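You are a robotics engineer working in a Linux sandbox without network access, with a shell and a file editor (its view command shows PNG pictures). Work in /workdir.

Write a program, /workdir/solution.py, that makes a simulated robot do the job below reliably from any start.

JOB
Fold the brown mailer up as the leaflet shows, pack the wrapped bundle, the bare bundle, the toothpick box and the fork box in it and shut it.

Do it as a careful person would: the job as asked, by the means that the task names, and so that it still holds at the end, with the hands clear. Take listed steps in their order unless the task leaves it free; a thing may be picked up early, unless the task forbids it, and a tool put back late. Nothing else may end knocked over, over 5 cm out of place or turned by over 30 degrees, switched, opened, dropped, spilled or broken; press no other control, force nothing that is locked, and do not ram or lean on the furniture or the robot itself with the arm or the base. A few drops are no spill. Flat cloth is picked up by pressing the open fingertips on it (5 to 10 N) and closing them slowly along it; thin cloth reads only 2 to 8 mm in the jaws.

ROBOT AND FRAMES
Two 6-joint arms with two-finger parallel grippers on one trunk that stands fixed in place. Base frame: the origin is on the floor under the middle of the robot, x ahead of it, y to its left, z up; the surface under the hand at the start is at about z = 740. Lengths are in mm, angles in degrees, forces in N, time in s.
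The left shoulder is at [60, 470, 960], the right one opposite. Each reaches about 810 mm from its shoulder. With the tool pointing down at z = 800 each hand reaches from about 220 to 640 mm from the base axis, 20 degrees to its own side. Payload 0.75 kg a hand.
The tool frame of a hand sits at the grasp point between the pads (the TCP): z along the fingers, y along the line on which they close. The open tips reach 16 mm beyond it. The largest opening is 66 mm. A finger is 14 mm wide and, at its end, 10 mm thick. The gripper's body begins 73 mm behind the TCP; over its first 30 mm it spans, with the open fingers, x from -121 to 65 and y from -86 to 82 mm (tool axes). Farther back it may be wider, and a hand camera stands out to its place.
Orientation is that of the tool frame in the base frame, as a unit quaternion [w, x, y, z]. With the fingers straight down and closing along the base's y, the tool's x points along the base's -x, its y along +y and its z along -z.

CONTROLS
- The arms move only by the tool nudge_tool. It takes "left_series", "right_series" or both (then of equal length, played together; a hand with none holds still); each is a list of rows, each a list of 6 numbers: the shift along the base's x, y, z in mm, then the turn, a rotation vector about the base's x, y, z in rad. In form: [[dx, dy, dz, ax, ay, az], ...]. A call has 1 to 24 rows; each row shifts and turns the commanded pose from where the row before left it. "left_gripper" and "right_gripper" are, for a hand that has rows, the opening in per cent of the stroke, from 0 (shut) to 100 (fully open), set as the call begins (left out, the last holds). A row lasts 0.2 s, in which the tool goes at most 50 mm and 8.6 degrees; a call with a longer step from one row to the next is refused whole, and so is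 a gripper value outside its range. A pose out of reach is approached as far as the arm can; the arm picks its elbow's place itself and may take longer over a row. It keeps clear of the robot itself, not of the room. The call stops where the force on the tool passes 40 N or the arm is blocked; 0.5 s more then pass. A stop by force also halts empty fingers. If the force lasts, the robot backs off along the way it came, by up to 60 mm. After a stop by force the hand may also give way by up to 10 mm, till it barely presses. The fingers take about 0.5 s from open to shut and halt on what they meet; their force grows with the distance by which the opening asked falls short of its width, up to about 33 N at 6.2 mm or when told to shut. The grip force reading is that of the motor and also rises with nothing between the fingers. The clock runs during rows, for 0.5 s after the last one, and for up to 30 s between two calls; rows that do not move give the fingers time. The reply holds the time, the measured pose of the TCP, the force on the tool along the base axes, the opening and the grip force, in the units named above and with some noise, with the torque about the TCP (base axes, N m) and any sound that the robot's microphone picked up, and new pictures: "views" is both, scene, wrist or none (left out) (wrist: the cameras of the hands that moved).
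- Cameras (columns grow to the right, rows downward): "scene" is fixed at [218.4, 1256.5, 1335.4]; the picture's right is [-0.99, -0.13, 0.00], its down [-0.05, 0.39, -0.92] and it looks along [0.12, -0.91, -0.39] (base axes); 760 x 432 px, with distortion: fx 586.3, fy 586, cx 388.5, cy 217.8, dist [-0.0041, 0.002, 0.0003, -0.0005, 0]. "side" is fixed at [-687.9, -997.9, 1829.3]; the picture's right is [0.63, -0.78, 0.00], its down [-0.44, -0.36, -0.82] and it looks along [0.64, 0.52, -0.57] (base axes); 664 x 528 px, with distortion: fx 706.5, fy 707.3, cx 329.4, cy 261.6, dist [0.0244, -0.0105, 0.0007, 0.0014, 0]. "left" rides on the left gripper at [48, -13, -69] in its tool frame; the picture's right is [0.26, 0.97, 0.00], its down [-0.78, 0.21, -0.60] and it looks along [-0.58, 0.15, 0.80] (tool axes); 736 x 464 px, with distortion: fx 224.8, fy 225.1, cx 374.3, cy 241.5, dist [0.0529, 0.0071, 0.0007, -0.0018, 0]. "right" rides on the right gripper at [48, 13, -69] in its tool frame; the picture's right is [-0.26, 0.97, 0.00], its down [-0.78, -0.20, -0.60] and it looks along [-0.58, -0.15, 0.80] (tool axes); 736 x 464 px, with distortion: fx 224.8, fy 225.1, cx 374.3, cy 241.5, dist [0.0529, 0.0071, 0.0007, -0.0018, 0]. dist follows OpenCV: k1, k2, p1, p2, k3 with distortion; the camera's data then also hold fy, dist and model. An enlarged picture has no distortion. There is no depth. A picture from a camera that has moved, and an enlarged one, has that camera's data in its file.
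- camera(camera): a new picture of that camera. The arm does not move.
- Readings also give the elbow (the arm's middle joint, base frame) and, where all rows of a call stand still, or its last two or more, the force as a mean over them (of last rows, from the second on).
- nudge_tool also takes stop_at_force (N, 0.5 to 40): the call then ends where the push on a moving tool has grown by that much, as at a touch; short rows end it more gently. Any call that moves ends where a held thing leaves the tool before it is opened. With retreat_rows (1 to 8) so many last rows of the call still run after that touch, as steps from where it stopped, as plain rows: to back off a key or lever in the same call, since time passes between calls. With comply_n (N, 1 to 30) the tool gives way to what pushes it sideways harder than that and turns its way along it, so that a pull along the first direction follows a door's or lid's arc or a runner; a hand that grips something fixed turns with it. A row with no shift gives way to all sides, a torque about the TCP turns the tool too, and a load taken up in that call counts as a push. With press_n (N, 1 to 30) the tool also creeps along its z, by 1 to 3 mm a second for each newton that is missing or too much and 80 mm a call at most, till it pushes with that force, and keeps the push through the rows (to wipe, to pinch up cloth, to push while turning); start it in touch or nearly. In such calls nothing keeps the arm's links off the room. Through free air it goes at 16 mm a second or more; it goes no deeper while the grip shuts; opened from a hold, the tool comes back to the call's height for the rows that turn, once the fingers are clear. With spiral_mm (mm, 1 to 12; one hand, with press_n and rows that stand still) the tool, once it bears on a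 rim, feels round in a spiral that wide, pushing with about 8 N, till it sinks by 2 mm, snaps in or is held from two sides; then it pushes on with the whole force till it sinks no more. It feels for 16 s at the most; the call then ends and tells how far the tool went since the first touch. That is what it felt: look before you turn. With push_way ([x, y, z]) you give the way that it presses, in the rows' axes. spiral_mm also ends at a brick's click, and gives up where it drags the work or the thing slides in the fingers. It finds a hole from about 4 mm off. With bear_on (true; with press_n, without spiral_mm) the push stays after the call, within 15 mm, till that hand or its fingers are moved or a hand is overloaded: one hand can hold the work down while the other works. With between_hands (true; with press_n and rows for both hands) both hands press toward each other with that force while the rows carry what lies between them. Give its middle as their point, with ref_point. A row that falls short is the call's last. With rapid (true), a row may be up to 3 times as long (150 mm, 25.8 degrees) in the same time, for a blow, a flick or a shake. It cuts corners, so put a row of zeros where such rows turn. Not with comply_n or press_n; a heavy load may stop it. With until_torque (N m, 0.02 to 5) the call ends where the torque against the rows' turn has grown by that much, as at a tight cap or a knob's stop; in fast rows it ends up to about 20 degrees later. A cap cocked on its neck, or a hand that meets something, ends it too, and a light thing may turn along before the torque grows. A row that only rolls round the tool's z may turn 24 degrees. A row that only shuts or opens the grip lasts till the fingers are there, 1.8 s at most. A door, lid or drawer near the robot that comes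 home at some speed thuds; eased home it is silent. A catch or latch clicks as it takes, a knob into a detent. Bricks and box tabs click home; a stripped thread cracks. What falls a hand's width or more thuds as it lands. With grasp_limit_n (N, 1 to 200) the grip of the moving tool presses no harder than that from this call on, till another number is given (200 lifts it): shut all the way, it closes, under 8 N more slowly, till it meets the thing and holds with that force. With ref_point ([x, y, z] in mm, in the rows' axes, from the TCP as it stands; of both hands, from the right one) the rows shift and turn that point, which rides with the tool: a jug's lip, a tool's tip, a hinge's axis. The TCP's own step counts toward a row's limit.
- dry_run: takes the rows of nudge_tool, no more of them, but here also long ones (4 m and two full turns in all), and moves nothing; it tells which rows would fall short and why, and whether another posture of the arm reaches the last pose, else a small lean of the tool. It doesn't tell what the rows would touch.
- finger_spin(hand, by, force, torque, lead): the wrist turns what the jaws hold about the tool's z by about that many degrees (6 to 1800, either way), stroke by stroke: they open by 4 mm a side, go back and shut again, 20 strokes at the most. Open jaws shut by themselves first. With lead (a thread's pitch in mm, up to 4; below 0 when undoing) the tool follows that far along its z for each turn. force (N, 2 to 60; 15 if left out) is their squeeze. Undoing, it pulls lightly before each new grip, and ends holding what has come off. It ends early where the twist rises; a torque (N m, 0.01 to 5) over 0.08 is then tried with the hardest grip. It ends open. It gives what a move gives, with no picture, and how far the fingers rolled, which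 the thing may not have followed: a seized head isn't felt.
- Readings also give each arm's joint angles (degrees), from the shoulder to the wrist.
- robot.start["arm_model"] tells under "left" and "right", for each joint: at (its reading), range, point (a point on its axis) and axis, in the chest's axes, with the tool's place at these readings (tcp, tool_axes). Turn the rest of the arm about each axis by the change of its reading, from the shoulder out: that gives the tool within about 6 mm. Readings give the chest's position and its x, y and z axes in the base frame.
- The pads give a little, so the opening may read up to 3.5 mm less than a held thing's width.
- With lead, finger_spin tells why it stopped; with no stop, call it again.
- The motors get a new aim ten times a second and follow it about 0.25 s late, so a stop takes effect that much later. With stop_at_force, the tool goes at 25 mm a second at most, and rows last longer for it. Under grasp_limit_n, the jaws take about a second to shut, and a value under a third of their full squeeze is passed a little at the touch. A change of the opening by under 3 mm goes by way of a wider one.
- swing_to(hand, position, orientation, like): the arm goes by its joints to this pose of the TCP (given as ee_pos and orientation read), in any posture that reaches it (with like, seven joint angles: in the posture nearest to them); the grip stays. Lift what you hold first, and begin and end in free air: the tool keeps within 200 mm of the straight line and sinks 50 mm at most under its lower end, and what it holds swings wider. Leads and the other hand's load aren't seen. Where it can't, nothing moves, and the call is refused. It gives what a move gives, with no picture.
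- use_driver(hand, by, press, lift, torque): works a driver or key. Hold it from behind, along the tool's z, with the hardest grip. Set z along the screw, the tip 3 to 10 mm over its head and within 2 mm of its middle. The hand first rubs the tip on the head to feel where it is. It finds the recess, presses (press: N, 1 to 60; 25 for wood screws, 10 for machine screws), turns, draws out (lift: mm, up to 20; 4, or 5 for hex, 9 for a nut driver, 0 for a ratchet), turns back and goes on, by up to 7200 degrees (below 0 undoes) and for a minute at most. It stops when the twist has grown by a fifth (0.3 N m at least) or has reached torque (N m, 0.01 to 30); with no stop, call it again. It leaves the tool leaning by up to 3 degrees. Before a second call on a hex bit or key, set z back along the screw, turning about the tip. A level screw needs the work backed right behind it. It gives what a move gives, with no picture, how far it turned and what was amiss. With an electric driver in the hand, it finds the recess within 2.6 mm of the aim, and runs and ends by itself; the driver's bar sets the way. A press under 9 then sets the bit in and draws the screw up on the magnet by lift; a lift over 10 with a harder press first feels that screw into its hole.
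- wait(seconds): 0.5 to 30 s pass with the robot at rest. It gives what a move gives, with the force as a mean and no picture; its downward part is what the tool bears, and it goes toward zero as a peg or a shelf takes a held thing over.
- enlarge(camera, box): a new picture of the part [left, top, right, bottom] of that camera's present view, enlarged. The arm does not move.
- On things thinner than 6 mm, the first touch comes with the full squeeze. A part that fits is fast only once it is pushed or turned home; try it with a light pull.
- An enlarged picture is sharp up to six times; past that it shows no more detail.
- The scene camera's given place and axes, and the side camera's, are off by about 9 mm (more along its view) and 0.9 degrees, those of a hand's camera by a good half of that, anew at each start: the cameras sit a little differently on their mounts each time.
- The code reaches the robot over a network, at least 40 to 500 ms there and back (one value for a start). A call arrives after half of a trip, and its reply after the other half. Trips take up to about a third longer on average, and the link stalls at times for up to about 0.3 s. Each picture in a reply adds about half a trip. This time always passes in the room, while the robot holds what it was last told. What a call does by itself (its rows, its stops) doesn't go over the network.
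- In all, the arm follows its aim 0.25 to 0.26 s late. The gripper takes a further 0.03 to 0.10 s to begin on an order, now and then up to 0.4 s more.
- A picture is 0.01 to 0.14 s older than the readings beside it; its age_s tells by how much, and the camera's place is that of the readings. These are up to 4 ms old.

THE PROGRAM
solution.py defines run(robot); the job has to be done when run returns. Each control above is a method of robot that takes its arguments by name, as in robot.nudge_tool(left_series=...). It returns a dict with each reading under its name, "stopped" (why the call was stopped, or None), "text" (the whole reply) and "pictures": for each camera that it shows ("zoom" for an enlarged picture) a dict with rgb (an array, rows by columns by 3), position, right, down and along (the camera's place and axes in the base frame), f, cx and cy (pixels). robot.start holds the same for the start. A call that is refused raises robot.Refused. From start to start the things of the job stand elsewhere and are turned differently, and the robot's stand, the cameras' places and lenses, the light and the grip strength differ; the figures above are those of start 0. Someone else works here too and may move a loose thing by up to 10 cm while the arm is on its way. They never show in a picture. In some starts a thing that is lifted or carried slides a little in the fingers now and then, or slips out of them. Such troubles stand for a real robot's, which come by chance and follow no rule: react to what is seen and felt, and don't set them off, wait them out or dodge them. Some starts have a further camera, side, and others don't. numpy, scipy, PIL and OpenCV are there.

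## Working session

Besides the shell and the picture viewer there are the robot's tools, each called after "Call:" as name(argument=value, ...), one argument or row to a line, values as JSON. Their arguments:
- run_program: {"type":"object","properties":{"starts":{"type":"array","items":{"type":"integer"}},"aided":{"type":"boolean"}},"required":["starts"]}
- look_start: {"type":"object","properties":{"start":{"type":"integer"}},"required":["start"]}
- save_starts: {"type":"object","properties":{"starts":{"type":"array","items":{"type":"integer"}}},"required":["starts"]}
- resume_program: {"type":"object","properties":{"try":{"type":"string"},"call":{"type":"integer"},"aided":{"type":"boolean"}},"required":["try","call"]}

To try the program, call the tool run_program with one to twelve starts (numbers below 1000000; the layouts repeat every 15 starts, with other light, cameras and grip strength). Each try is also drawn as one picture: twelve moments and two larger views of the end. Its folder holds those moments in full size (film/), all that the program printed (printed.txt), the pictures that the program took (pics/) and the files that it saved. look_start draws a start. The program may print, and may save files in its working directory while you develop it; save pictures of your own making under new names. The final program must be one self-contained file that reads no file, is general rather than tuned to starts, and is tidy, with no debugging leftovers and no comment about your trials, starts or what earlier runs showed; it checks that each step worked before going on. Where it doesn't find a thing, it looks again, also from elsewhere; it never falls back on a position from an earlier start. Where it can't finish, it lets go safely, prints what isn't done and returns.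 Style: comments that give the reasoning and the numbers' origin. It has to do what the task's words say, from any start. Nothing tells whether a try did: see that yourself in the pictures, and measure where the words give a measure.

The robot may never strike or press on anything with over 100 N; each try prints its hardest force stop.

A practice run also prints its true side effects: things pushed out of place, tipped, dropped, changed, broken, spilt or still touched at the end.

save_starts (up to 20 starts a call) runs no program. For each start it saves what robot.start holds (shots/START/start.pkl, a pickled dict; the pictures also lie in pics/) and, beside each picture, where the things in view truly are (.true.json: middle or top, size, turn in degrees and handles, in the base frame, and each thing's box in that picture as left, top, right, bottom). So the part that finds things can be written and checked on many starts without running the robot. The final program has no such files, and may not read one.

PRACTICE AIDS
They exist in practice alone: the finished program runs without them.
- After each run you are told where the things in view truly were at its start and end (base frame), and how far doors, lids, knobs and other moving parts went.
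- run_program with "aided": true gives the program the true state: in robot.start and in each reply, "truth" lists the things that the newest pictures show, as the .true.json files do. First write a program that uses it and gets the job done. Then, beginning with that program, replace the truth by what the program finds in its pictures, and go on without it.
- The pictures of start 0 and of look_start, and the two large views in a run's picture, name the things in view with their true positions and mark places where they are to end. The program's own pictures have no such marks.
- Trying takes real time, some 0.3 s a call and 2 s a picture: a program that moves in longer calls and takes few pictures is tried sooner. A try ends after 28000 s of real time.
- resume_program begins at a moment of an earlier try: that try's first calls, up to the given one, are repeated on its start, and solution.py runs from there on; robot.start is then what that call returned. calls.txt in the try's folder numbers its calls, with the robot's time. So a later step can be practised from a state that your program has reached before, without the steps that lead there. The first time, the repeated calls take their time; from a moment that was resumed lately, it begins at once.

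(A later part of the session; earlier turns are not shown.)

```bash
cd /workdir; ls; wc -l src/*.py; cat build.sh; ls exp runs | tail -60
```

```text
__pycache__
build.sh
exp
pics
runs
shots
solution.py
src
start0
tmp
  104 src/a_math.py
   80 src/b_kin.py
   98 src/c_mailer.py
   62 src/d_view.py
  198 src/e_fit.py
  127 src/e_things.py
  155 src/f_arm.py
   45 src/g_calib.py
   85 src/h_job.py
  115 src/i_walls.py
   94 src/j_sides.py
  115 src/k_lid.py
  107 src/l_pack.py
   58 src/x_geom.py
  105 src/y_debug.py
 1548 total
#!/bin/sh
# usage: build.sh exp/eNN.py
cd /workdir; cat src/[a-y]_*.py "$@" > solution.py; python3 -m py_compile solution.py
017_start4
018_start4
019_start4
020_start4
021_start4
022_start4
023_start4
024_start4
025_start4
026_start4
027_start4
028_start4
029_start4
030_start4
031_start4
032_start4
033_start4
034_start4
035_start4
036_start4
037_start4
038_start4
039_start4
040_start4
041_start4
042_start4
043_start4
044_start4
045_start4
046_start4
047_start4
048_start4
049_start4
050_start4
051_start4
052_start4
053_start4
054_start4
055_start4
056_start4
057_start4
058_start4
059_start4
060_start4
061_start4
062_start4
063_start4
064_start16
064_start4
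065_start21
065_start37
066_start21
067_start21
068_start21
069_start102
069_start133
069_start18
069_start26
069_start37
069_start55
```

```bash
cd /workdir; cat src/a_math.py src/b_kin.py src/c_mailer.py src/d_view.py
```

```text
import time
import numpy as np
import cv2
from scipy.optimize import least_squares, minimize
from scipy.spatial.transform import Rotation

HANDS = ("left", "right")
SIDE = {"left": 1.0, "right": -1.0}     # sign of y on each hand's own side
EX, EY, EZ = np.eye(3)
TABLE = 740.0
OPEN = 66.0                             # the widest opening
TIP = np.array([0.0, 0.0, 16.0])        # the middle between the fingers' ends (tool frame)
PAD_X, PAD_Y = 7.0, 9.5                 # half a finger's width, and its thickness
LEDGE = -20.5                           # tool z from which on a finger is about 10 mm stouter to each side


def unit(v):
    v = np.asarray(v, float)
    return v / np.linalg.norm(v)


def rot(axis, degrees):
    return cv2.Rodrigues(unit(axis) * np.radians(degrees))[0]


def expm(vector):
    return cv2.Rodrigues(np.asarray(vector, float))[0]


def logm(R):
    return Rotation.from_matrix(R).as_rotvec()


def pose(R=np.eye(3), p=(0, 0, 0)):
    T = np.eye(4)
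    T[:3, :3], T[:3, 3] = R, p
    return T


def inv(T):
    return pose(T[:3, :3].T, -T[:3, :3].T @ T[:3, 3])


def apply(T, points):
    return np.asarray(points, float) @ T[:3, :3].T + T[:3, 3]


def other(hand):
    return HANDS[1 - HANDS.index(hand)]


def steps(first, last, size):
    """Even steps of at most this size that lead from first to last."""
    return np.linspace(first, last, max(1, int(np.ceil(abs(last - first) / size))) + 1)[1:]


def tip_of(T):
    return apply(T, TIP)


def turn_about(point, axis, degrees):
    R = rot(axis, degrees)
    return pose(R, point - R @ point)


def blend(A, B, s):
    """The pose a share s of the way from A to B."""
    R = expm(s * logm(B[:3, :3] @ A[:3, :3].T)) @ A[:3, :3]
    return pose(R, (1 - s) * A[:3, 3] + s * B[:3, 3])


def read_pose(reply, hand):
    w, x, y, z = reply[hand + "_orientation"]
    return pose(Rotation.from_quat([x, y, z, w]).as_matrix(), reply[hand + "_ee_pos"])


def twist(x):
    """The pose of a small shift (mm) and turn (rad)."""
    return pose(expm(x[3:6]), x[:3])


def untwist(T):
    return np.concatenate([T[:3, 3], logm(T[:3, :3])])


def on_table(x, y, yaw):
    return pose(rot(EZ, yaw), (x, y, TABLE))


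def yaw_of(T):
    return np.degrees(np.arctan2(T[1, 0], T[0, 0]))


def spread(mm, degrees):
    """Six standard deviations, for a shift and a turn."""
    return np.concatenate([np.broadcast_to(mm, 3), np.radians(np.broadcast_to(degrees, 3))])


class Trouble(Exception):
    """A step did not work and could not be put right."""


class Halt(Trouble):
    """The robot stopped a move."""


class Chain:
    """An arm's kinematics. The right arm reads as the mirror image of the left one."""

    def __init__(self, start, hand):
        model = start["arm_model"][hand]
        points = np.array(model["point"])
        self.side = SIDE[hand]
        self.shoulder = points[1] + np.round(start["chest position"], -1)
        self.upper = np.linalg.norm(points[3] - points[1])
        self.fore = np.linalg.norm(points[5] - points[3])
        self.hand = np.linalg.norm(model["tcp"] - points[5])
        elbow = points[3] - points[1]
        self.crank = np.degrees(np.arctan2(np.hypot(*elbow[:2]), elbow[2])) - model["at"][1]
        self.range = np.delete(np.array(model["range"]), 2, 0)

    def frames(self, q):
        """The tool's pose, and each joint's axis and a point on it."""
        s = self.side
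        R1 = rot(EZ, -s * q[0])
        elbow = self.shoulder + R1 @ rot(EY, q[1] + self.crank) @ EZ * self.upper
        R3 = R1 @ rot(EY, q[1] + q[2])
        wrist = elbow + R3[:, 2] * self.fore
        R4 = R3 @ rot(EZ, -s * q[3])
        R5 = R4 @ rot(EY, q[4])
        R6 = R5 @ rot(EZ, -s * q[5])
        axes = np.array([-s * EZ, R1[:, 1], R1[:, 1], -s * R3[:, 2], R4[:, 1], -s * R5[:, 2]])
        points = np.array([self.shoulder, self.shoulder, elbow, wrist, wrist, wrist])
        return pose(R6, wrist + R6[:, 2] * self.hand), axes, points

    def forward(self, q):
        return self.frames(q)[0]

    def place_wrist(self, wrist):
        """The first three joints, elbow up, for a place of the wrist."""
        w = wrist - self.shoulder
        d = min(np.linalg.norm(w), self.upper + self.fore - 0.5)
        lean = np.arctan2(np.hypot(w[0], w[1]), w[2])
        a = np.arccos((self.upper ** 2 + d * d - self.fore ** 2) / (2 * self.upper * d))
        b = np.arccos((self.fore ** 2 + d * d - self.upper ** 2) / (2 * self.fore * d))
        q1 = np.degrees(lean - a) - self.crank
        return -self.side * np.degrees(np.arctan2(w[1], w[0])), q1, np.degrees(lean + b) - q1

    def inverse(self, T, flipped=False):
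        """The joints for a pose. All planned poses bend the wrist the same way, so it never has to flip."""
        s = self.side
        q0, q1, q2 = self.place_wrist(T[:3, 3] - T[:3, 2] * self.hand)
        M = (rot(EZ, -s * q0) @ rot(EY, q1 + q2)).T @ T[:3, :3]
        roll = -s * np.degrees(np.arctan2(M[1, 2], M[0, 2]))
        bend = np.degrees(np.arccos(np.clip(M[2, 2], -1, 1)))
        spin = -s * np.degrees(np.arctan2(M[2, 1], -M[2, 0]))
        wrist = (roll + 180, -bend, spin + 180) if flipped else (roll, bend, spin)
        return (np.array([q0, q1, q2, *wrist]) + 180) % 360 - 180

    def between(self, a, b, s):
        """The joints a share s of the way from a to b: the tips go straight and the wrist's joints turn evenly."""
        q = a + s * (b - a)
        tip = (1 - s) * tip_of(self.forward(a)) + s * tip_of(self.forward(b))
        for _ in range(8):
            T, axes, points = self.frames(q)
            miss = tip - tip_of(T)
            if np.linalg.norm(miss) < 0.05:
                break
            J = np.radians(np.cross(axes[:3], tip_of(T) - points[:3])).T
            q[:3] += np.linalg.solve(J.T @ J + 0.05 * np.eye(3), J.T @ miss)
        return q

    def length(self, a, b):
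        """The size of a move in mm, by its fastest sixth. A degree counts as 5 mm, much as in a row's limits."""
        poses = [self.forward(self.between(a, b, s)) for s in np.linspace(0, 1, 7)]
        change = np.array([untwist(inv(A) @ B) for A, B in zip(poses, poses[1:])])
        return max(6 * np.linalg.norm(change[:, :3], axis=1).max(),
                   30 * np.degrees(np.linalg.norm(change[:, 3:], axis=1).max()), 3 * np.abs(b - a).max())

    def margin(self, T):
        """How far a pose is inside the arm's limits: the least of the joints' room in degrees and the reach in mm."""
        q = self.inverse(T)
        reach = self.upper + self.fore - np.linalg.norm(T[:3, 3] - T[:3, 2] * self.hand - self.shoulder)
        return min(reach, (q - self.range[:, 0]).min(), (self.range[:, 1] - q).min())


# ---------------------------------------------------------------------------
# The mailer. Its frame: origin in the middle of the floor panel's underside, X toward the lid,
# Y to the left, Z up. All sizes (mm) were measured on rectified pictures of the flat blank.
# ---------------------------------------------------------------------------
CARD = 3.0
HALF_DEPTH, HALF_LENGTH, WALL = 55.5, 137.2, 56.8      # between the creases
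LID_X, TUCK_X, TUCK_END = 112.3, 220.4, 272.0
EAR_Y, WING_Y, TOP_Y, INNER_Y, INNER_END = 133.8, 126.2, 194.4, 201.0, 255.0


def both_halves(points):
    return points + [(x, -y) for x, y in points[::-1]]


def die_cut():
    """name: (parent, point on the crease, way from the crease into the panel, outline)."""
    ear = [(58.0, EAR_Y), (58.0, 180.5), (61.5, 184.5), (94.0, 184.5), (109.0, 160.0), (110.5, EAR_Y)]
    wing = [(113.5, WING_Y), (115.5, 134.0), (121.5, 144.0), (131.0, 154.0), (144.5, 164.0), (161.0, 174.0),
            (197.0, 174.0), (213.0, WING_Y)]
    panels = {
        "floor": (None, None, None, both_halves([(-HALF_DEPTH, HALF_LENGTH), (HALF_DEPTH, HALF_LENGTH)])),
        "front": ("floor", (-HALF_DEPTH, 0), (-1, 0), both_halves(
            [(-101.0, 0.1), (-104.0, 8.0), (-112.0, 11.0), (-112.0, EAR_Y), (-HALF_DEPTH, EAR_Y)])),
        "back": ("floor", (HALF_DEPTH, 0), (1, 0), both_halves([(HALF_DEPTH, EAR_Y), (LID_X, EAR_Y)])),
        "lid": ("back", (LID_X, 0), (1, 0), both_halves([(LID_X, WING_Y), (TUCK_X, WING_Y)])),
        "tuck": ("lid", (TUCK_X, 0), (1, 0), both_halves(
            [(TUCK_X, 122.5), (251.0, 122.0), (261.5, 119.0), (269.0, 111.5), (TUCK_END, 101.0)])),
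    }
    for hand, s in SIDE.items():
        for name, parent, y, outline in (
                ("front ear", "front", EAR_Y, [(-x, y) for x, y in ear]),
                ("back ear", "back", EAR_Y, ear),
                ("wing", "lid", WING_Y, wing),
                ("outer", "floor", HALF_LENGTH, [(-56.3, HALF_LENGTH), (-56.3, TOP_Y), (56.3, TOP_Y), (56.3, HALF_LENGTH)]),
                ("top", hand + " outer", TOP_Y, [(-52.5, TOP_Y), (-52.5, INNER_Y), (52.5, INNER_Y), (52.5, TOP_Y)]),
                ("inner", hand + " top", INNER_Y, [(-52.5, INNER_Y), (-50.8, INNER_END), (50.8, INNER_END), (52.5, INNER_Y)])):
            panels[f"{hand} {name}"] = (parent, (0, s * y), (0, s), [(a, s * b) for a, b in outline])
    return panels


PANELS = die_cut()
NAMES = list(PANELS)
HINGES = NAMES[1:]
MAP_ORIGIN, MAP_SCALE = np.array([-130.0, -280.0]), 2


def panel_map():
    """The flat blank as a raster of panel numbers (-1: no card)."""
    raster = np.full((560 * MAP_SCALE, 420 * MAP_SCALE), -1, np.int16)
    for k, name in enumerate(NAMES):
        corners = (np.array(PANELS[name][3]) - MAP_ORIGIN) * MAP_SCALE
        cv2.fillPoly(raster, [np.round(corners).astype(np.int32)], k)
    return raster


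PANEL_MAP = panel_map()


def panel_at(flat):
    cell = np.round(np.clip((flat[..., :2] - MAP_ORIGIN) * MAP_SCALE, 0, np.array(PANEL_MAP.shape[::-1]) - 1))
    cell = cell.astype(int)
    return PANEL_MAP[cell[..., 1], cell[..., 0]]


def panel_poses(frame, angles):
    """For each panel the pose that takes its flat coordinates (z = 0 in mid-card) to the base frame."""
    poses = {"floor": frame @ pose(p=(0, 0, CARD / 2))}
    for name in HINGES:
        parent, point, way, _ = PANELS[name]
        poses[name] = poses[parent] @ turn_about(np.append(point, 0.0), np.cross(np.append(way, 0), EZ),
                                                 angles.get(name, 0.0))
    return poses


def edge_samples(spacing=7.0):
    """Points along every panel's rim: panel number, flat place, outward normal, and whether it is a cut edge."""
    rows = []
    for k, name in enumerate(NAMES):
        corners = np.array(PANELS[name][3], float)
        for a, b in zip(corners, np.roll(corners, -1, 0)):
            length = np.linalg.norm(b - a)
            if length < 6:
                continue
            normal = np.array([b[1] - a[1], a[0] - b[0]]) / length
            if panel_at((a + b) / 2 + 1.5 * normal) == k:
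                normal = -normal
            count = max(1, int(length / spacing))
            for s in (np.arange(count) + 0.5) / count:
                point = a + s * (b - a)
                beyond = panel_at(point + 1.2 * normal)
                joined = beyond >= 0 and (PANELS[NAMES[beyond]][0] == name or PANELS[name][0] == NAMES[beyond])
                rows.append([k, *point, *normal, not joined])
    return np.array(rows)


RIM = edge_samples()


# ---------------------------------------------------------------------------
# Pictures
# ---------------------------------------------------------------------------
class View:
    """One picture, made free of distortion, with its camera's pose (x right, y down, z along)."""

    def __init__(self, picture):
        rgb = np.ascontiguousarray(picture["rgb"], np.uint8)
        self.K = np.array([[picture["f"], 0, picture["cx"]], [0, picture.get("fy", picture["f"]), picture["cy"]], [0, 0, 1]])
        if picture.get("dist") is not None:
            rgb = cv2.undistort(rgb, self.K, np.array(picture["dist"], float))
        axes = np.array([picture["right"], picture["down"], picture["along"]], float).T
        self.given = pose(Rotation.from_matrix(axes).as_matrix(), picture["position"])
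        self.pose = self.given
        self.rgb = rgb
        self.size = np.array(rgb.shape[1::-1])
        # Logarithms turn shade and colour cast into plain offsets; the 6 tames the grain in the dark.
        log = np.log(cv2.GaussianBlur(rgb.astype(np.float32), (0, 0), 0.7) + 6)
        self.light = log.mean(2)
        self.warm = log[..., 0] - log[..., 2]
        self.green = log[..., 1] - (log[..., 0] + log[..., 2]) / 2
        self.dark = np.percentile(self.light, 90) - 1.15

    def project(self, points, camera=None):
        c = apply(inv(self.pose if camera is None else camera), points)
        depth = np.maximum(c[..., 2:], 1.0)
        return c[..., :2] / depth * self.K[[0, 1], [0, 1]] + self.K[:2, 2], c[..., 2]

    def rays(self, pixels):
        xy = (np.asarray(pixels, float) - self.K[:2, 2]) / self.K[[0, 1], [0, 1]]
        return np.concatenate([xy, np.ones_like(xy[..., :1])], -1) @ self.pose[:3, :3].T

    def on_plane(self, pixels, z):
        rays = self.rays(pixels)
        return self.pose[:3, 3] + rays * ((z - self.pose[2, 3]) / rays[..., 2:])

    def inside(self, pixels, border=0):
        return ((pixels >= border) & (pixels <= self.size - 1 - border)).all(-1)


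def sample(image, pixels):
    pixels = np.asarray(pixels, np.float32)
    if not pixels.size:
        return np.zeros(pixels.shape[:-1] + image.shape[2:], image.dtype)
    flat = pixels.reshape(-1, pixels.shape[-2], 2)
    return cv2.remap(image, flat[..., 0], flat[..., 1], cv2.INTER_LINEAR,
                     borderMode=cv2.BORDER_REPLICATE).reshape(pixels.shape[:-1] + image.shape[2:])


def cast(poses, origin, rays):
    """For rays from one origin: the first panel hit (-1: none), and at what multiple of the ray."""
    first = np.full(rays.shape[:-1], -1)
    reach = np.full(rays.shape[:-1], np.inf)
    for k, name in enumerate(NAMES):
        T = poses[name]
        o, d = (origin - T[:3, 3]) @ T[:3, :3], rays @ T[:3, :3]
        t = -o[2] / np.where(np.abs(d[..., 2]) < 1e-9, 1e-9, d[..., 2])
        hit = (t > 0) & (t < reach) & (panel_at(o + t[..., None] * d) == k)
        first[hit], reach[hit] = k, t[hit]
    return first, reach
```

```bash
cd /workdir; cat src/e_fit.py src/f_arm.py
```

```text
def lineage(name):
    """The hinges that move a panel."""
    return [] if name == "floor" else lineage(PANELS[name][0]) + [name]


MOVED_BY = np.array([[hinge in lineage(name) for hinge in HINGES] for name in NAMES])


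def outline_points(view, poses):
    """Rim points that the model shows against something other than card: panel, place, pixel, outward way."""
    panel = RIM[:, 0].astype(int)
    T = np.array([poses[name] for name in NAMES])[panel]
    mid = np.einsum("nij,nj->ni", T[:, :3, :2], RIM[:, 1:3]) + T[:, :3, 3]
    out = np.einsum("nij,nj->ni", T[:, :3, :2], RIM[:, 3:5])
    face = T[:, :3, 2]
    eye = view.pose[:3, 3]
    # The plane through the eye and the edge touches the card at whichever face lies farther out.
    across = np.cross(np.cross(face, out), mid - eye)
    across *= np.sign((across * out).sum(1, keepdims=True)) / np.linalg.norm(across, axis=1, keepdims=True)
    points = mid + face * np.sign((across * face).sum(1, keepdims=True)) * CARD / 2
    pixels, depth = view.project(points)
    way = (across @ view.pose[:3, :3])[:, :2]
    way /= np.linalg.norm(way, axis=1, keepdims=True) + 1e-9
    keep = (depth > 25) & view.inside(pixels, 4)
    _, reach = cast(poses, eye, mid - 0.7 * out - eye)
    keep &= reach > 1 - 2.5 / np.maximum(depth, 1)
    behind, _ = cast(poses, eye, view.rays(np.stack([pixels + way * 3, pixels + way * 6])))
    keep &= (behind < 0).all(0)
    return panel[keep], points[keep], pixels[keep], way[keep]


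def peak(score, curve):
    """Per row: where the score is highest, refined by a parabola through the curve, and that score."""
    best = np.clip(score.argmax(1), 1, score.shape[1] - 2)
    rows = np.arange(len(best))
    a, b, c = curve[rows, best - 1], curve[rows, best], curve[rows, best + 1]
    return best + np.clip(0.5 * (a - c) / np.minimum(a - 2 * b + c, -1e-6), -1, 1), score[rows, best]


def find_outline(view, pixels, way, span):
    """Along each normal: the offset (px) of the step from warm card to paler ground, and a 0..1 weight."""
    steps = np.arange(-span - 5, span + 6)
    where = pixels[:, None] + way[:, None] * steps[None, :, None]
    warm, light = sample(view.warm, where), sample(view.light, where)
    n = len(steps) - 10

    def band(values, first):
        return sum(values[:, first + k:first + k + n] for k in range(3)) / 3
    drop = band(warm, 1) - band(warm, 7)
    lit = np.minimum(band(light, 0), band(light, 8)) > view.dark
    slope = warm[:, 4:4 + n] - warm[:, 6:6 + n]
    score = np.where(lit & (drop > 0.18), slope, 0) * (1 - 0.5 * (steps[5:-5] / span) ** 2)
    offset, height = peak(score, slope)
    hidden = ~lit[:, max(0, span - 3):span + 4].any(1) & (height <= 0.04)
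    return offset - span, np.where(hidden, -1.0, height > 0.04)


def pull_of(view, points, way):
    """Pixels gained along `way` per mm that each point moves, in the camera's axes; and the points in those axes."""
    c = apply(inv(view.pose), points)
    return np.column_stack([way, -(way * c[:, :2]).sum(1) / c[:, 2]]) * view.K[0, 0] / c[:, 2:], c


class Fit:
    """Fits the mailer's frame, its creases and the cameras' poses to the edges in some pictures.

    Each unknown is tied to its first value by a standard deviation; a crease without one stays as given.
    """

    def __init__(self, views, frame, angles, frame_sd, angle_sd, camera_sd, spans):
        self.views, self.frame, self.angles = views, frame, dict(angles)
        first = [frame, np.array([angles.get(name, 0.0) for name in HINGES])] + [view.pose for view in views]
        sd = np.concatenate([frame_sd, [angle_sd.get(name, 0) for name in HINGES], *camera_sd])
        stiffness = 1 / np.maximum(sd, 1e-5) ** 2
        for span in spans:
            found = [self.measure(view, span) for view in views]
            for _ in range(3):
                J, miss, weight = self.linearise(found, span)
                now = np.array([self.angles.get(name, 0.0) for name in HINGES])
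                drift = np.concatenate([untwist(inv(first[0]) @ self.frame), now - first[1]]
                                       + [untwist(inv(T) @ view.pose) for T, view in zip(first[2:], views)])
                # Wide searches find many wrong edges, so they count for less against the first values.
                self.evidence = J.T @ (J * weight[:, None])
                tie = stiffness * max(1.0, span / 3) ** 2
                step = np.linalg.solve(self.evidence + np.diag(tie), J.T @ (weight * miss) - tie * drift)
                self.frame = self.frame @ twist(step[:6])
                self.angles = dict(zip(HINGES, now + step[6:6 + len(HINGES)]))
                for k, view in enumerate(views):
                    view.pose = view.pose @ twist(step[6 + len(HINGES) + 6 * k:])
        self.doubt = dict(zip(HINGES, np.sqrt(np.diag(np.linalg.inv(self.evidence + np.diag(stiffness))))[6:]))
        self.panel = np.concatenate([f[0] for f in found])
        self.matched = weight > 0.4
        self.share = self.matched.mean() if len(weight) else 0.0

    def measure(self, view, span):
        poses = panel_poses(self.frame, self.angles)
        panel, points, pixels, way = outline_points(view, poses)
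        offset, weight = find_outline(view, pixels, way, span)
        seen = weight >= 0
        T = np.array([inv(poses[name]) for name in NAMES])[panel]
        flat = np.einsum("nij,nj->ni", T[:, :3, :3], points) + T[:, :3, 3]
        return panel[seen], flat[seen], (pixels + way * offset[:, None])[seen], way[seen], weight[seen]

    def linearise(self, found, span):
        poses = panel_poses(self.frame, self.angles)
        stack = np.array([poses[name] for name in NAMES])
        pivots = np.array([apply(poses[name], [*PANELS[name][1], 0]) for name in HINGES])
        axes = np.array([poses[name][:3, :3] @ np.cross([*PANELS[name][2], 0], EZ) for name in HINGES])
        blocks, misses, weights = [], [], []
        for k, (view, (panel, flat, target, way, weight)) in enumerate(zip(self.views, found)):
            points = np.einsum("nij,nj->ni", stack[panel, :3, :3], flat) + stack[panel, :3, 3]
            miss = ((target - view.project(points)[0]) * way).sum(1)
            pull, c = pull_of(view, points, way)
            world = pull @ view.pose[:3, :3].T
            J = np.zeros((len(panel), 6 + len(HINGES) + 6 * len(self.views)))
            J[:, :3] = world @ self.frame[:3, :3]
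            J[:, 3:6] = np.cross(points - self.frame[:3, 3], world) @ self.frame[:3, :3]
            lever = np.cross(points[:, None] - pivots, world[:, None])
            J[:, 6:6 + len(HINGES)] = np.radians((lever * axes).sum(2)) * MOVED_BY[panel]
            J[:, 6 + len(HINGES) + 6 * k:][:, :6] = np.column_stack([-pull, -np.cross(c, pull)])
            blocks.append(J)
            misses.append(miss)
            weights.append(weight / (1 + (miss / (0.3 * span)) ** 2) ** 2)
        return np.concatenate(blocks), np.concatenate(misses), np.concatenate(weights)


def table_tint(view):
    """How warm and how green the bare table looks in this camera. Card is 0.4 warmer, and nothing large is cooler."""
    grid = np.stack(np.meshgrid(np.arange(270, 640, 8.0), np.arange(-450, 500, 8.0), [TABLE]), -1).reshape(-1, 3)
    pixels, depth = view.project(grid)
    pixels = pixels[view.inside(pixels) & (depth > 20)]
    pixels = pixels[sample(view.light, pixels) > view.dark + 0.3]
    if len(pixels) < 50:
        raise Trouble("a picture does not show the table")
    chroma = np.column_stack([sample(view.warm, pixels), sample(view.green, pixels)])
    return np.median(chroma[chroma[:, 0] < np.percentile(chroma[:, 0], 15) + 0.18], 0)


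def find_blank(view):
    """The flat blank's rough frame, as seen from the view's pose, and the share of the picture that agrees."""
    cell, corner = 5.0, np.array([-50.0, -550.0])
    grid = np.stack(np.meshgrid(corner[0] + cell * np.arange(200), corner[1] + cell * np.arange(220), [TABLE]), -1)[:, :, 0]
    pixels, depth = view.project(grid)
    warm = sample(view.warm, pixels) - table_tint(view)[0]
    seen = view.inside(pixels) & (depth > 20) & (sample(view.light, pixels) > view.dark)
    card = (np.where((warm > 0.22) & (warm < 0.65), 1, -1) * seen).astype(np.float32)
    around = np.stack(np.meshgrid(*[cell * np.arange(-62, 63)] * 2), -1)
    best = (-np.inf,)
    for yaw in np.arange(-45.0, 46, 3):
        shape = (panel_at(around @ rot(EZ, yaw)[:2, :2]) >= 0).astype(np.uint8)
        template = (2.0 * shape - cv2.dilate(shape, np.ones((11, 11), np.uint8))).astype(np.float32)
        _, score, _, at = cv2.minMaxLoc(cv2.matchTemplate(card, template, cv2.TM_CCORR))
        if score > best[0]:
            shown = (np.abs(template) * seen[at[1]:at[1] + 125, at[0]:at[0] + 125]).sum()
            best = (score, on_table(*(corner + cell * (np.array(at) + 62)), yaw), score / max(shown, 2000))
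    return best[1], best[2]


def finger_edges():
    """Points on the outline of the open fingers' ends (tool frame), the outline's way there, and the way out."""
    rows = []
    for s in (1, -1):
        for u in np.arange(3.0, 36, 3):
            rows.append([(8.3 + 0.2 * u, s * (OPEN / 2 + 2.3 + 0.434 * u), 16 - u), (0.2, s * 0.434, -1), (1, s * 0.3, 0.3)])
            rows.append([(-1.5 - 0.361 * u, s * (OPEN / 2 + 0.099 * u), 16 - u), (-0.361, s * 0.099, -1), (-1, -s, 0)])
        rows += [[(x, s * OPEN / 2, 16), (1, 0, 0), (0, -s, 1)] for x in (1.0, 3.4, 5.8)]
    return np.array(rows).transpose(1, 0, 2)


MOUNT_SD = spread((3, 3, 6), 0.35)       # the task's "good half" of 9 mm and 0.9 degrees, most along the view


def fit_mount(views, given):
    """Where a hand camera sits in the tool frame, from its open black fingers; also that fit's information."""
    points, along, outward = finger_edges()
    view, x = views[0], np.zeros(6)
    grey = np.median([v.rgb.astype(np.float32).mean(2) for v in views], 0).astype(np.float32)
    for span in (26, 16, 8, 4, 3):
        mount = given @ twist(x)
        pixels = view.project(points, mount)[0]
        way = (view.project(points + along, mount)[0] - pixels)[:, ::-1] * [1, -1]
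        way *= (np.sign(((view.project(points + outward, mount)[0] - pixels) * way).sum(1)) / np.hypot(*way.T))[:, None]
        steps = np.arange(-span - 3, span + 4)
        profile = sample(grey, pixels[:, None] + way[:, None] * steps[None, :, None])
        slope = profile[:, 4:-2] - profile[:, 2:-4]
        offset, height = peak(slope * (profile[:, 6:] > 1.6 * profile[:, :-6]), slope)
        target, seen = pixels + way * (offset - span)[:, None], height > 12

        def misses(x):
            miss = ((view.project(points, given @ twist(x))[0] - target) * way).sum(1)
            return np.concatenate([miss * seen / max(0.7, span / 6), x / MOUNT_SD])
        result = least_squares(misses, x, loss="cauchy", x_scale=MOUNT_SD)
        x = result.x
    if (seen & (np.abs(result.fun[:-6]) < 1.5)).mean() < 0.6:
        raise Trouble("a hand camera does not show its fingertips")
    return given @ twist(x), result.jac.T @ result.jac


# ---------------------------------------------------------------------------
# Moving the arms
# ---------------------------------------------------------------------------
# A joint rests behind its command by sag and friction. In degrees, fitted to logged free moves:
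# SAG per N m of the arm's own weight, and DRAG plus LOAD_DRAG per N m against the way it last turned.
SAG = np.array([0, 0.2, 0.083, 0.3, 0.18, 0])
DRAG = np.array([0.17, 0.62, 0.0, 0.15, 0.28, 0.18])
LOAD_DRAG = np.array([0, 0.08, 0.15, 0, 0, 0])
GIVE = 1 / np.array([2.4, 4.6, 4.0, 0.9, 1.4, 0.3])       # degrees per N m from outside
NO_PUSH = np.zeros(3)


class Arm:
    """Turns wanted true poses into commanded ones, and readings into true poses."""

    def __init__(self, start, hand):
        self.name = hand
        self.chain = Chain(start, hand)
        self.offset = np.zeros(6)        # true joint angles less their readings
        view = View(start["pictures"][hand])
        self.tint = table_tint(view)
        self.given_mount = inv(read_pose(start, hand)) @ view.given
        self.mount = self.given_mount    # the camera in the tool frame
        self.update(start)
        self.trim = np.zeros(6)          # what is learnt of the lag beyond the fitted figures
        self.rebase()

    def update(self, reply):
        self.joints = self.chain.inverse(read_pose(reply, self.name), reply[self.name + "_joint angles"][5] < 0)
        self.opening = reply[self.name + "_opening"]
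        self.force = np.array(reply[self.name + "_ft_force"])

    @property
    def pose(self):
        return self.chain.forward(self.joints + self.offset)

    @property
    def goal(self):
        return self.chain.forward(self.aim + self.offset)

    def weight_torque(self, q):
        """N m at each joint, from rough link masses (kg) of an arm of this size."""
        T, axes, points = self.chain.frames(q)
        elbow, wrist = points[2], points[3]
        links = ((0.8, 0.69 * elbow + 0.31 * points[0], 2), (0.32, 0.65 * elbow + 0.35 * wrist, 3),
                 (0.41, 0.15 * elbow + 0.85 * wrist, 4), (0.72, apply(T, [-8, 0, -100]), 6))
        torque = np.zeros(6)
        for mass, centre, carried_by in links:
            torque[:carried_by] += (np.cross(centre - points, -0.00981 * mass * EZ) * axes).sum(1)[:carried_by]
        return torque

    def command(self, q):
        load = self.weight_torque(q)
        T, axes, points = self.chain.frames(q)
        effort = (np.cross(tip_of(T) - points, self.push / 1000) * axes).sum(1)
        friction = self.heading * (DRAG + LOAD_DRAG * np.abs(load - effort))
        return self.chain.forward(q - SAG * load + GIVE * effort + friction + self.trim)

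    def rebase(self):
        """At the start and after a stop the robot is told to stay just where it is."""
        self.aim = self.joints.copy()    # the readings that the last row asked for
        self.heading = np.zeros(6)       # -1..1: which way each joint last turned
        self.push = NO_PUSH              # N that the fingertips are to put on what they touch
        self.sent = self.command(self.aim)

    def row(self, joints, push):
        """The row that brings the arm to these true joint angles, pushing there with that force."""
        q = joints - self.offset
        self.heading = np.clip(self.heading + (q - self.aim) / 0.15, -1, 1)
        self.aim, self.push = q, push
        before, self.sent = self.sent, self.command(q)
        return [*(self.sent[:3, 3] - before[:3, 3]), *logm(self.sent[:3, :3] @ before[:3, :3].T)]


def hand_pose(place, along, across, point=TIP):
    """The TCP pose with the tool's `point` at `place`, the fingers pointing `along`, the camera toward `across`."""
    z = unit(along)
    x = unit(across - z * np.dot(across, z))
    R = np.column_stack([x, np.cross(z, x), z])
    return pose(R, place - R @ point)


class Rig:
    """Both arms, moved together along paths of true poses."""

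    def __init__(self, robot):
        self.robot = robot
        self.arms = {hand: Arm(robot.start, hand) for hand in HANDS}
        self.reply = robot.start

    def move(self, paths, speed=120.0, grip=None, free=(), pause=0, **options):
        """Runs each hand through its list of poses, or of (pose, push); the k-th ones are reached together.

        Hands named in `free` end in free air, so what they miss their aim by is learnt as trim.
        """
        paths = {hand: [w if isinstance(w, tuple) else (w, NO_PUSH) for w in (path if isinstance(path, list) else [path])]
                 for hand, path in paths.items()}
        plan = {hand: [(arm.aim + arm.offset, arm.push)] for hand, arm in self.arms.items()}
        for k in range(max(map(len, paths.values()), default=1)):
            legs, rows = {}, 1
            for hand, arm in self.arms.items():
                a, pushed = plan[hand][-1]
                b, push = a, pushed
                if k < len(paths.get(hand, ())):
                    T, push = paths[hand][k]
                    if arm.chain.margin(T) < 0:
                        raise Trouble(f"the {hand} arm does not reach far enough")
                    b = arm.chain.inverse(T)
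                legs[hand] = a, b, pushed, push
                # A row lasts 0.2 s and changes a push by 3 N at most.
                rows = max(rows, arm.chain.length(a, b) / (0.2 * speed), np.linalg.norm(push - pushed) / 3)
            for hand, (a, b, pushed, push) in legs.items():
                plan[hand] += [(self.arms[hand].chain.between(a, b, s), pushed + s * (push - pushed))
                               for s in steps(0, 1, 1 / (rows - 0.05))]
        plan = {hand: rows[1:] + rows[-1:] * pause for hand, rows in plan.items()}
        PLAN(self, plan, speed, grip)
        rows = []
        for step in zip(plan["left"], plan["right"]):
            row = np.array([self.arms[hand].row(*aim) for hand, aim in zip(HANDS, step)])
            # Where joints turn back, the allowance for friction can carry a row past its limits (50 mm, 0.15 rad).
            parts = int(max(np.linalg.norm(row[:, :3], axis=1).max() / 49, np.linalg.norm(row[:, 3:], axis=1).max() / 0.147)) + 1
            rows += [row / parts] * parts
        for first in range(0, len(rows), 24):
            call = {hand + "_series": np.array(rows[first:first + 24])[:, k].tolist() for k, hand in enumerate(HANDS)}
            if first == 0:
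                call.update({hand + "_gripper": float(np.clip(100 * mm / OPEN, 0, 100)) for hand, mm in (grip or {}).items()})
            self.take(self.robot.nudge_tool(**call, **options))
            TRACE(self, HANDS)
            if self.reply["stopped"] or "hand out of reach" in self.reply["text"]:
                for arm in self.arms.values():
                    arm.rebase()
                raise Halt(self.reply["stopped"] or "an arm fell short")
        for hand in free:
            arm = self.arms[hand]
            arm.trim += 0.6 * np.clip(arm.aim - arm.joints, -0.6, 0.6)

    def take(self, reply):
        self.reply = reply
        self.clicks = getattr(self, "clicks", 0) + sum(line.count("click") for line in reply["text"].split("\n") if line.startswith("heard"))
        for arm in self.arms.values():
            arm.update(reply)

    def wait(self, seconds):
        for part in np.diff([*range(0, seconds, 30), seconds]):
            self.take(self.robot.wait(seconds=float(part)))

    def set_grip(self, hand, mm):
        """The fingers take up to a second, delays included; rows that stand still give them that time."""
        self.move({}, grip={hand: mm}, pause=3)

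    def back_off(self, hand, mm):
        """The pose that far back along the fingers."""
        return self.arms[hand].goal @ pose(p=(0, 0, -mm))
```

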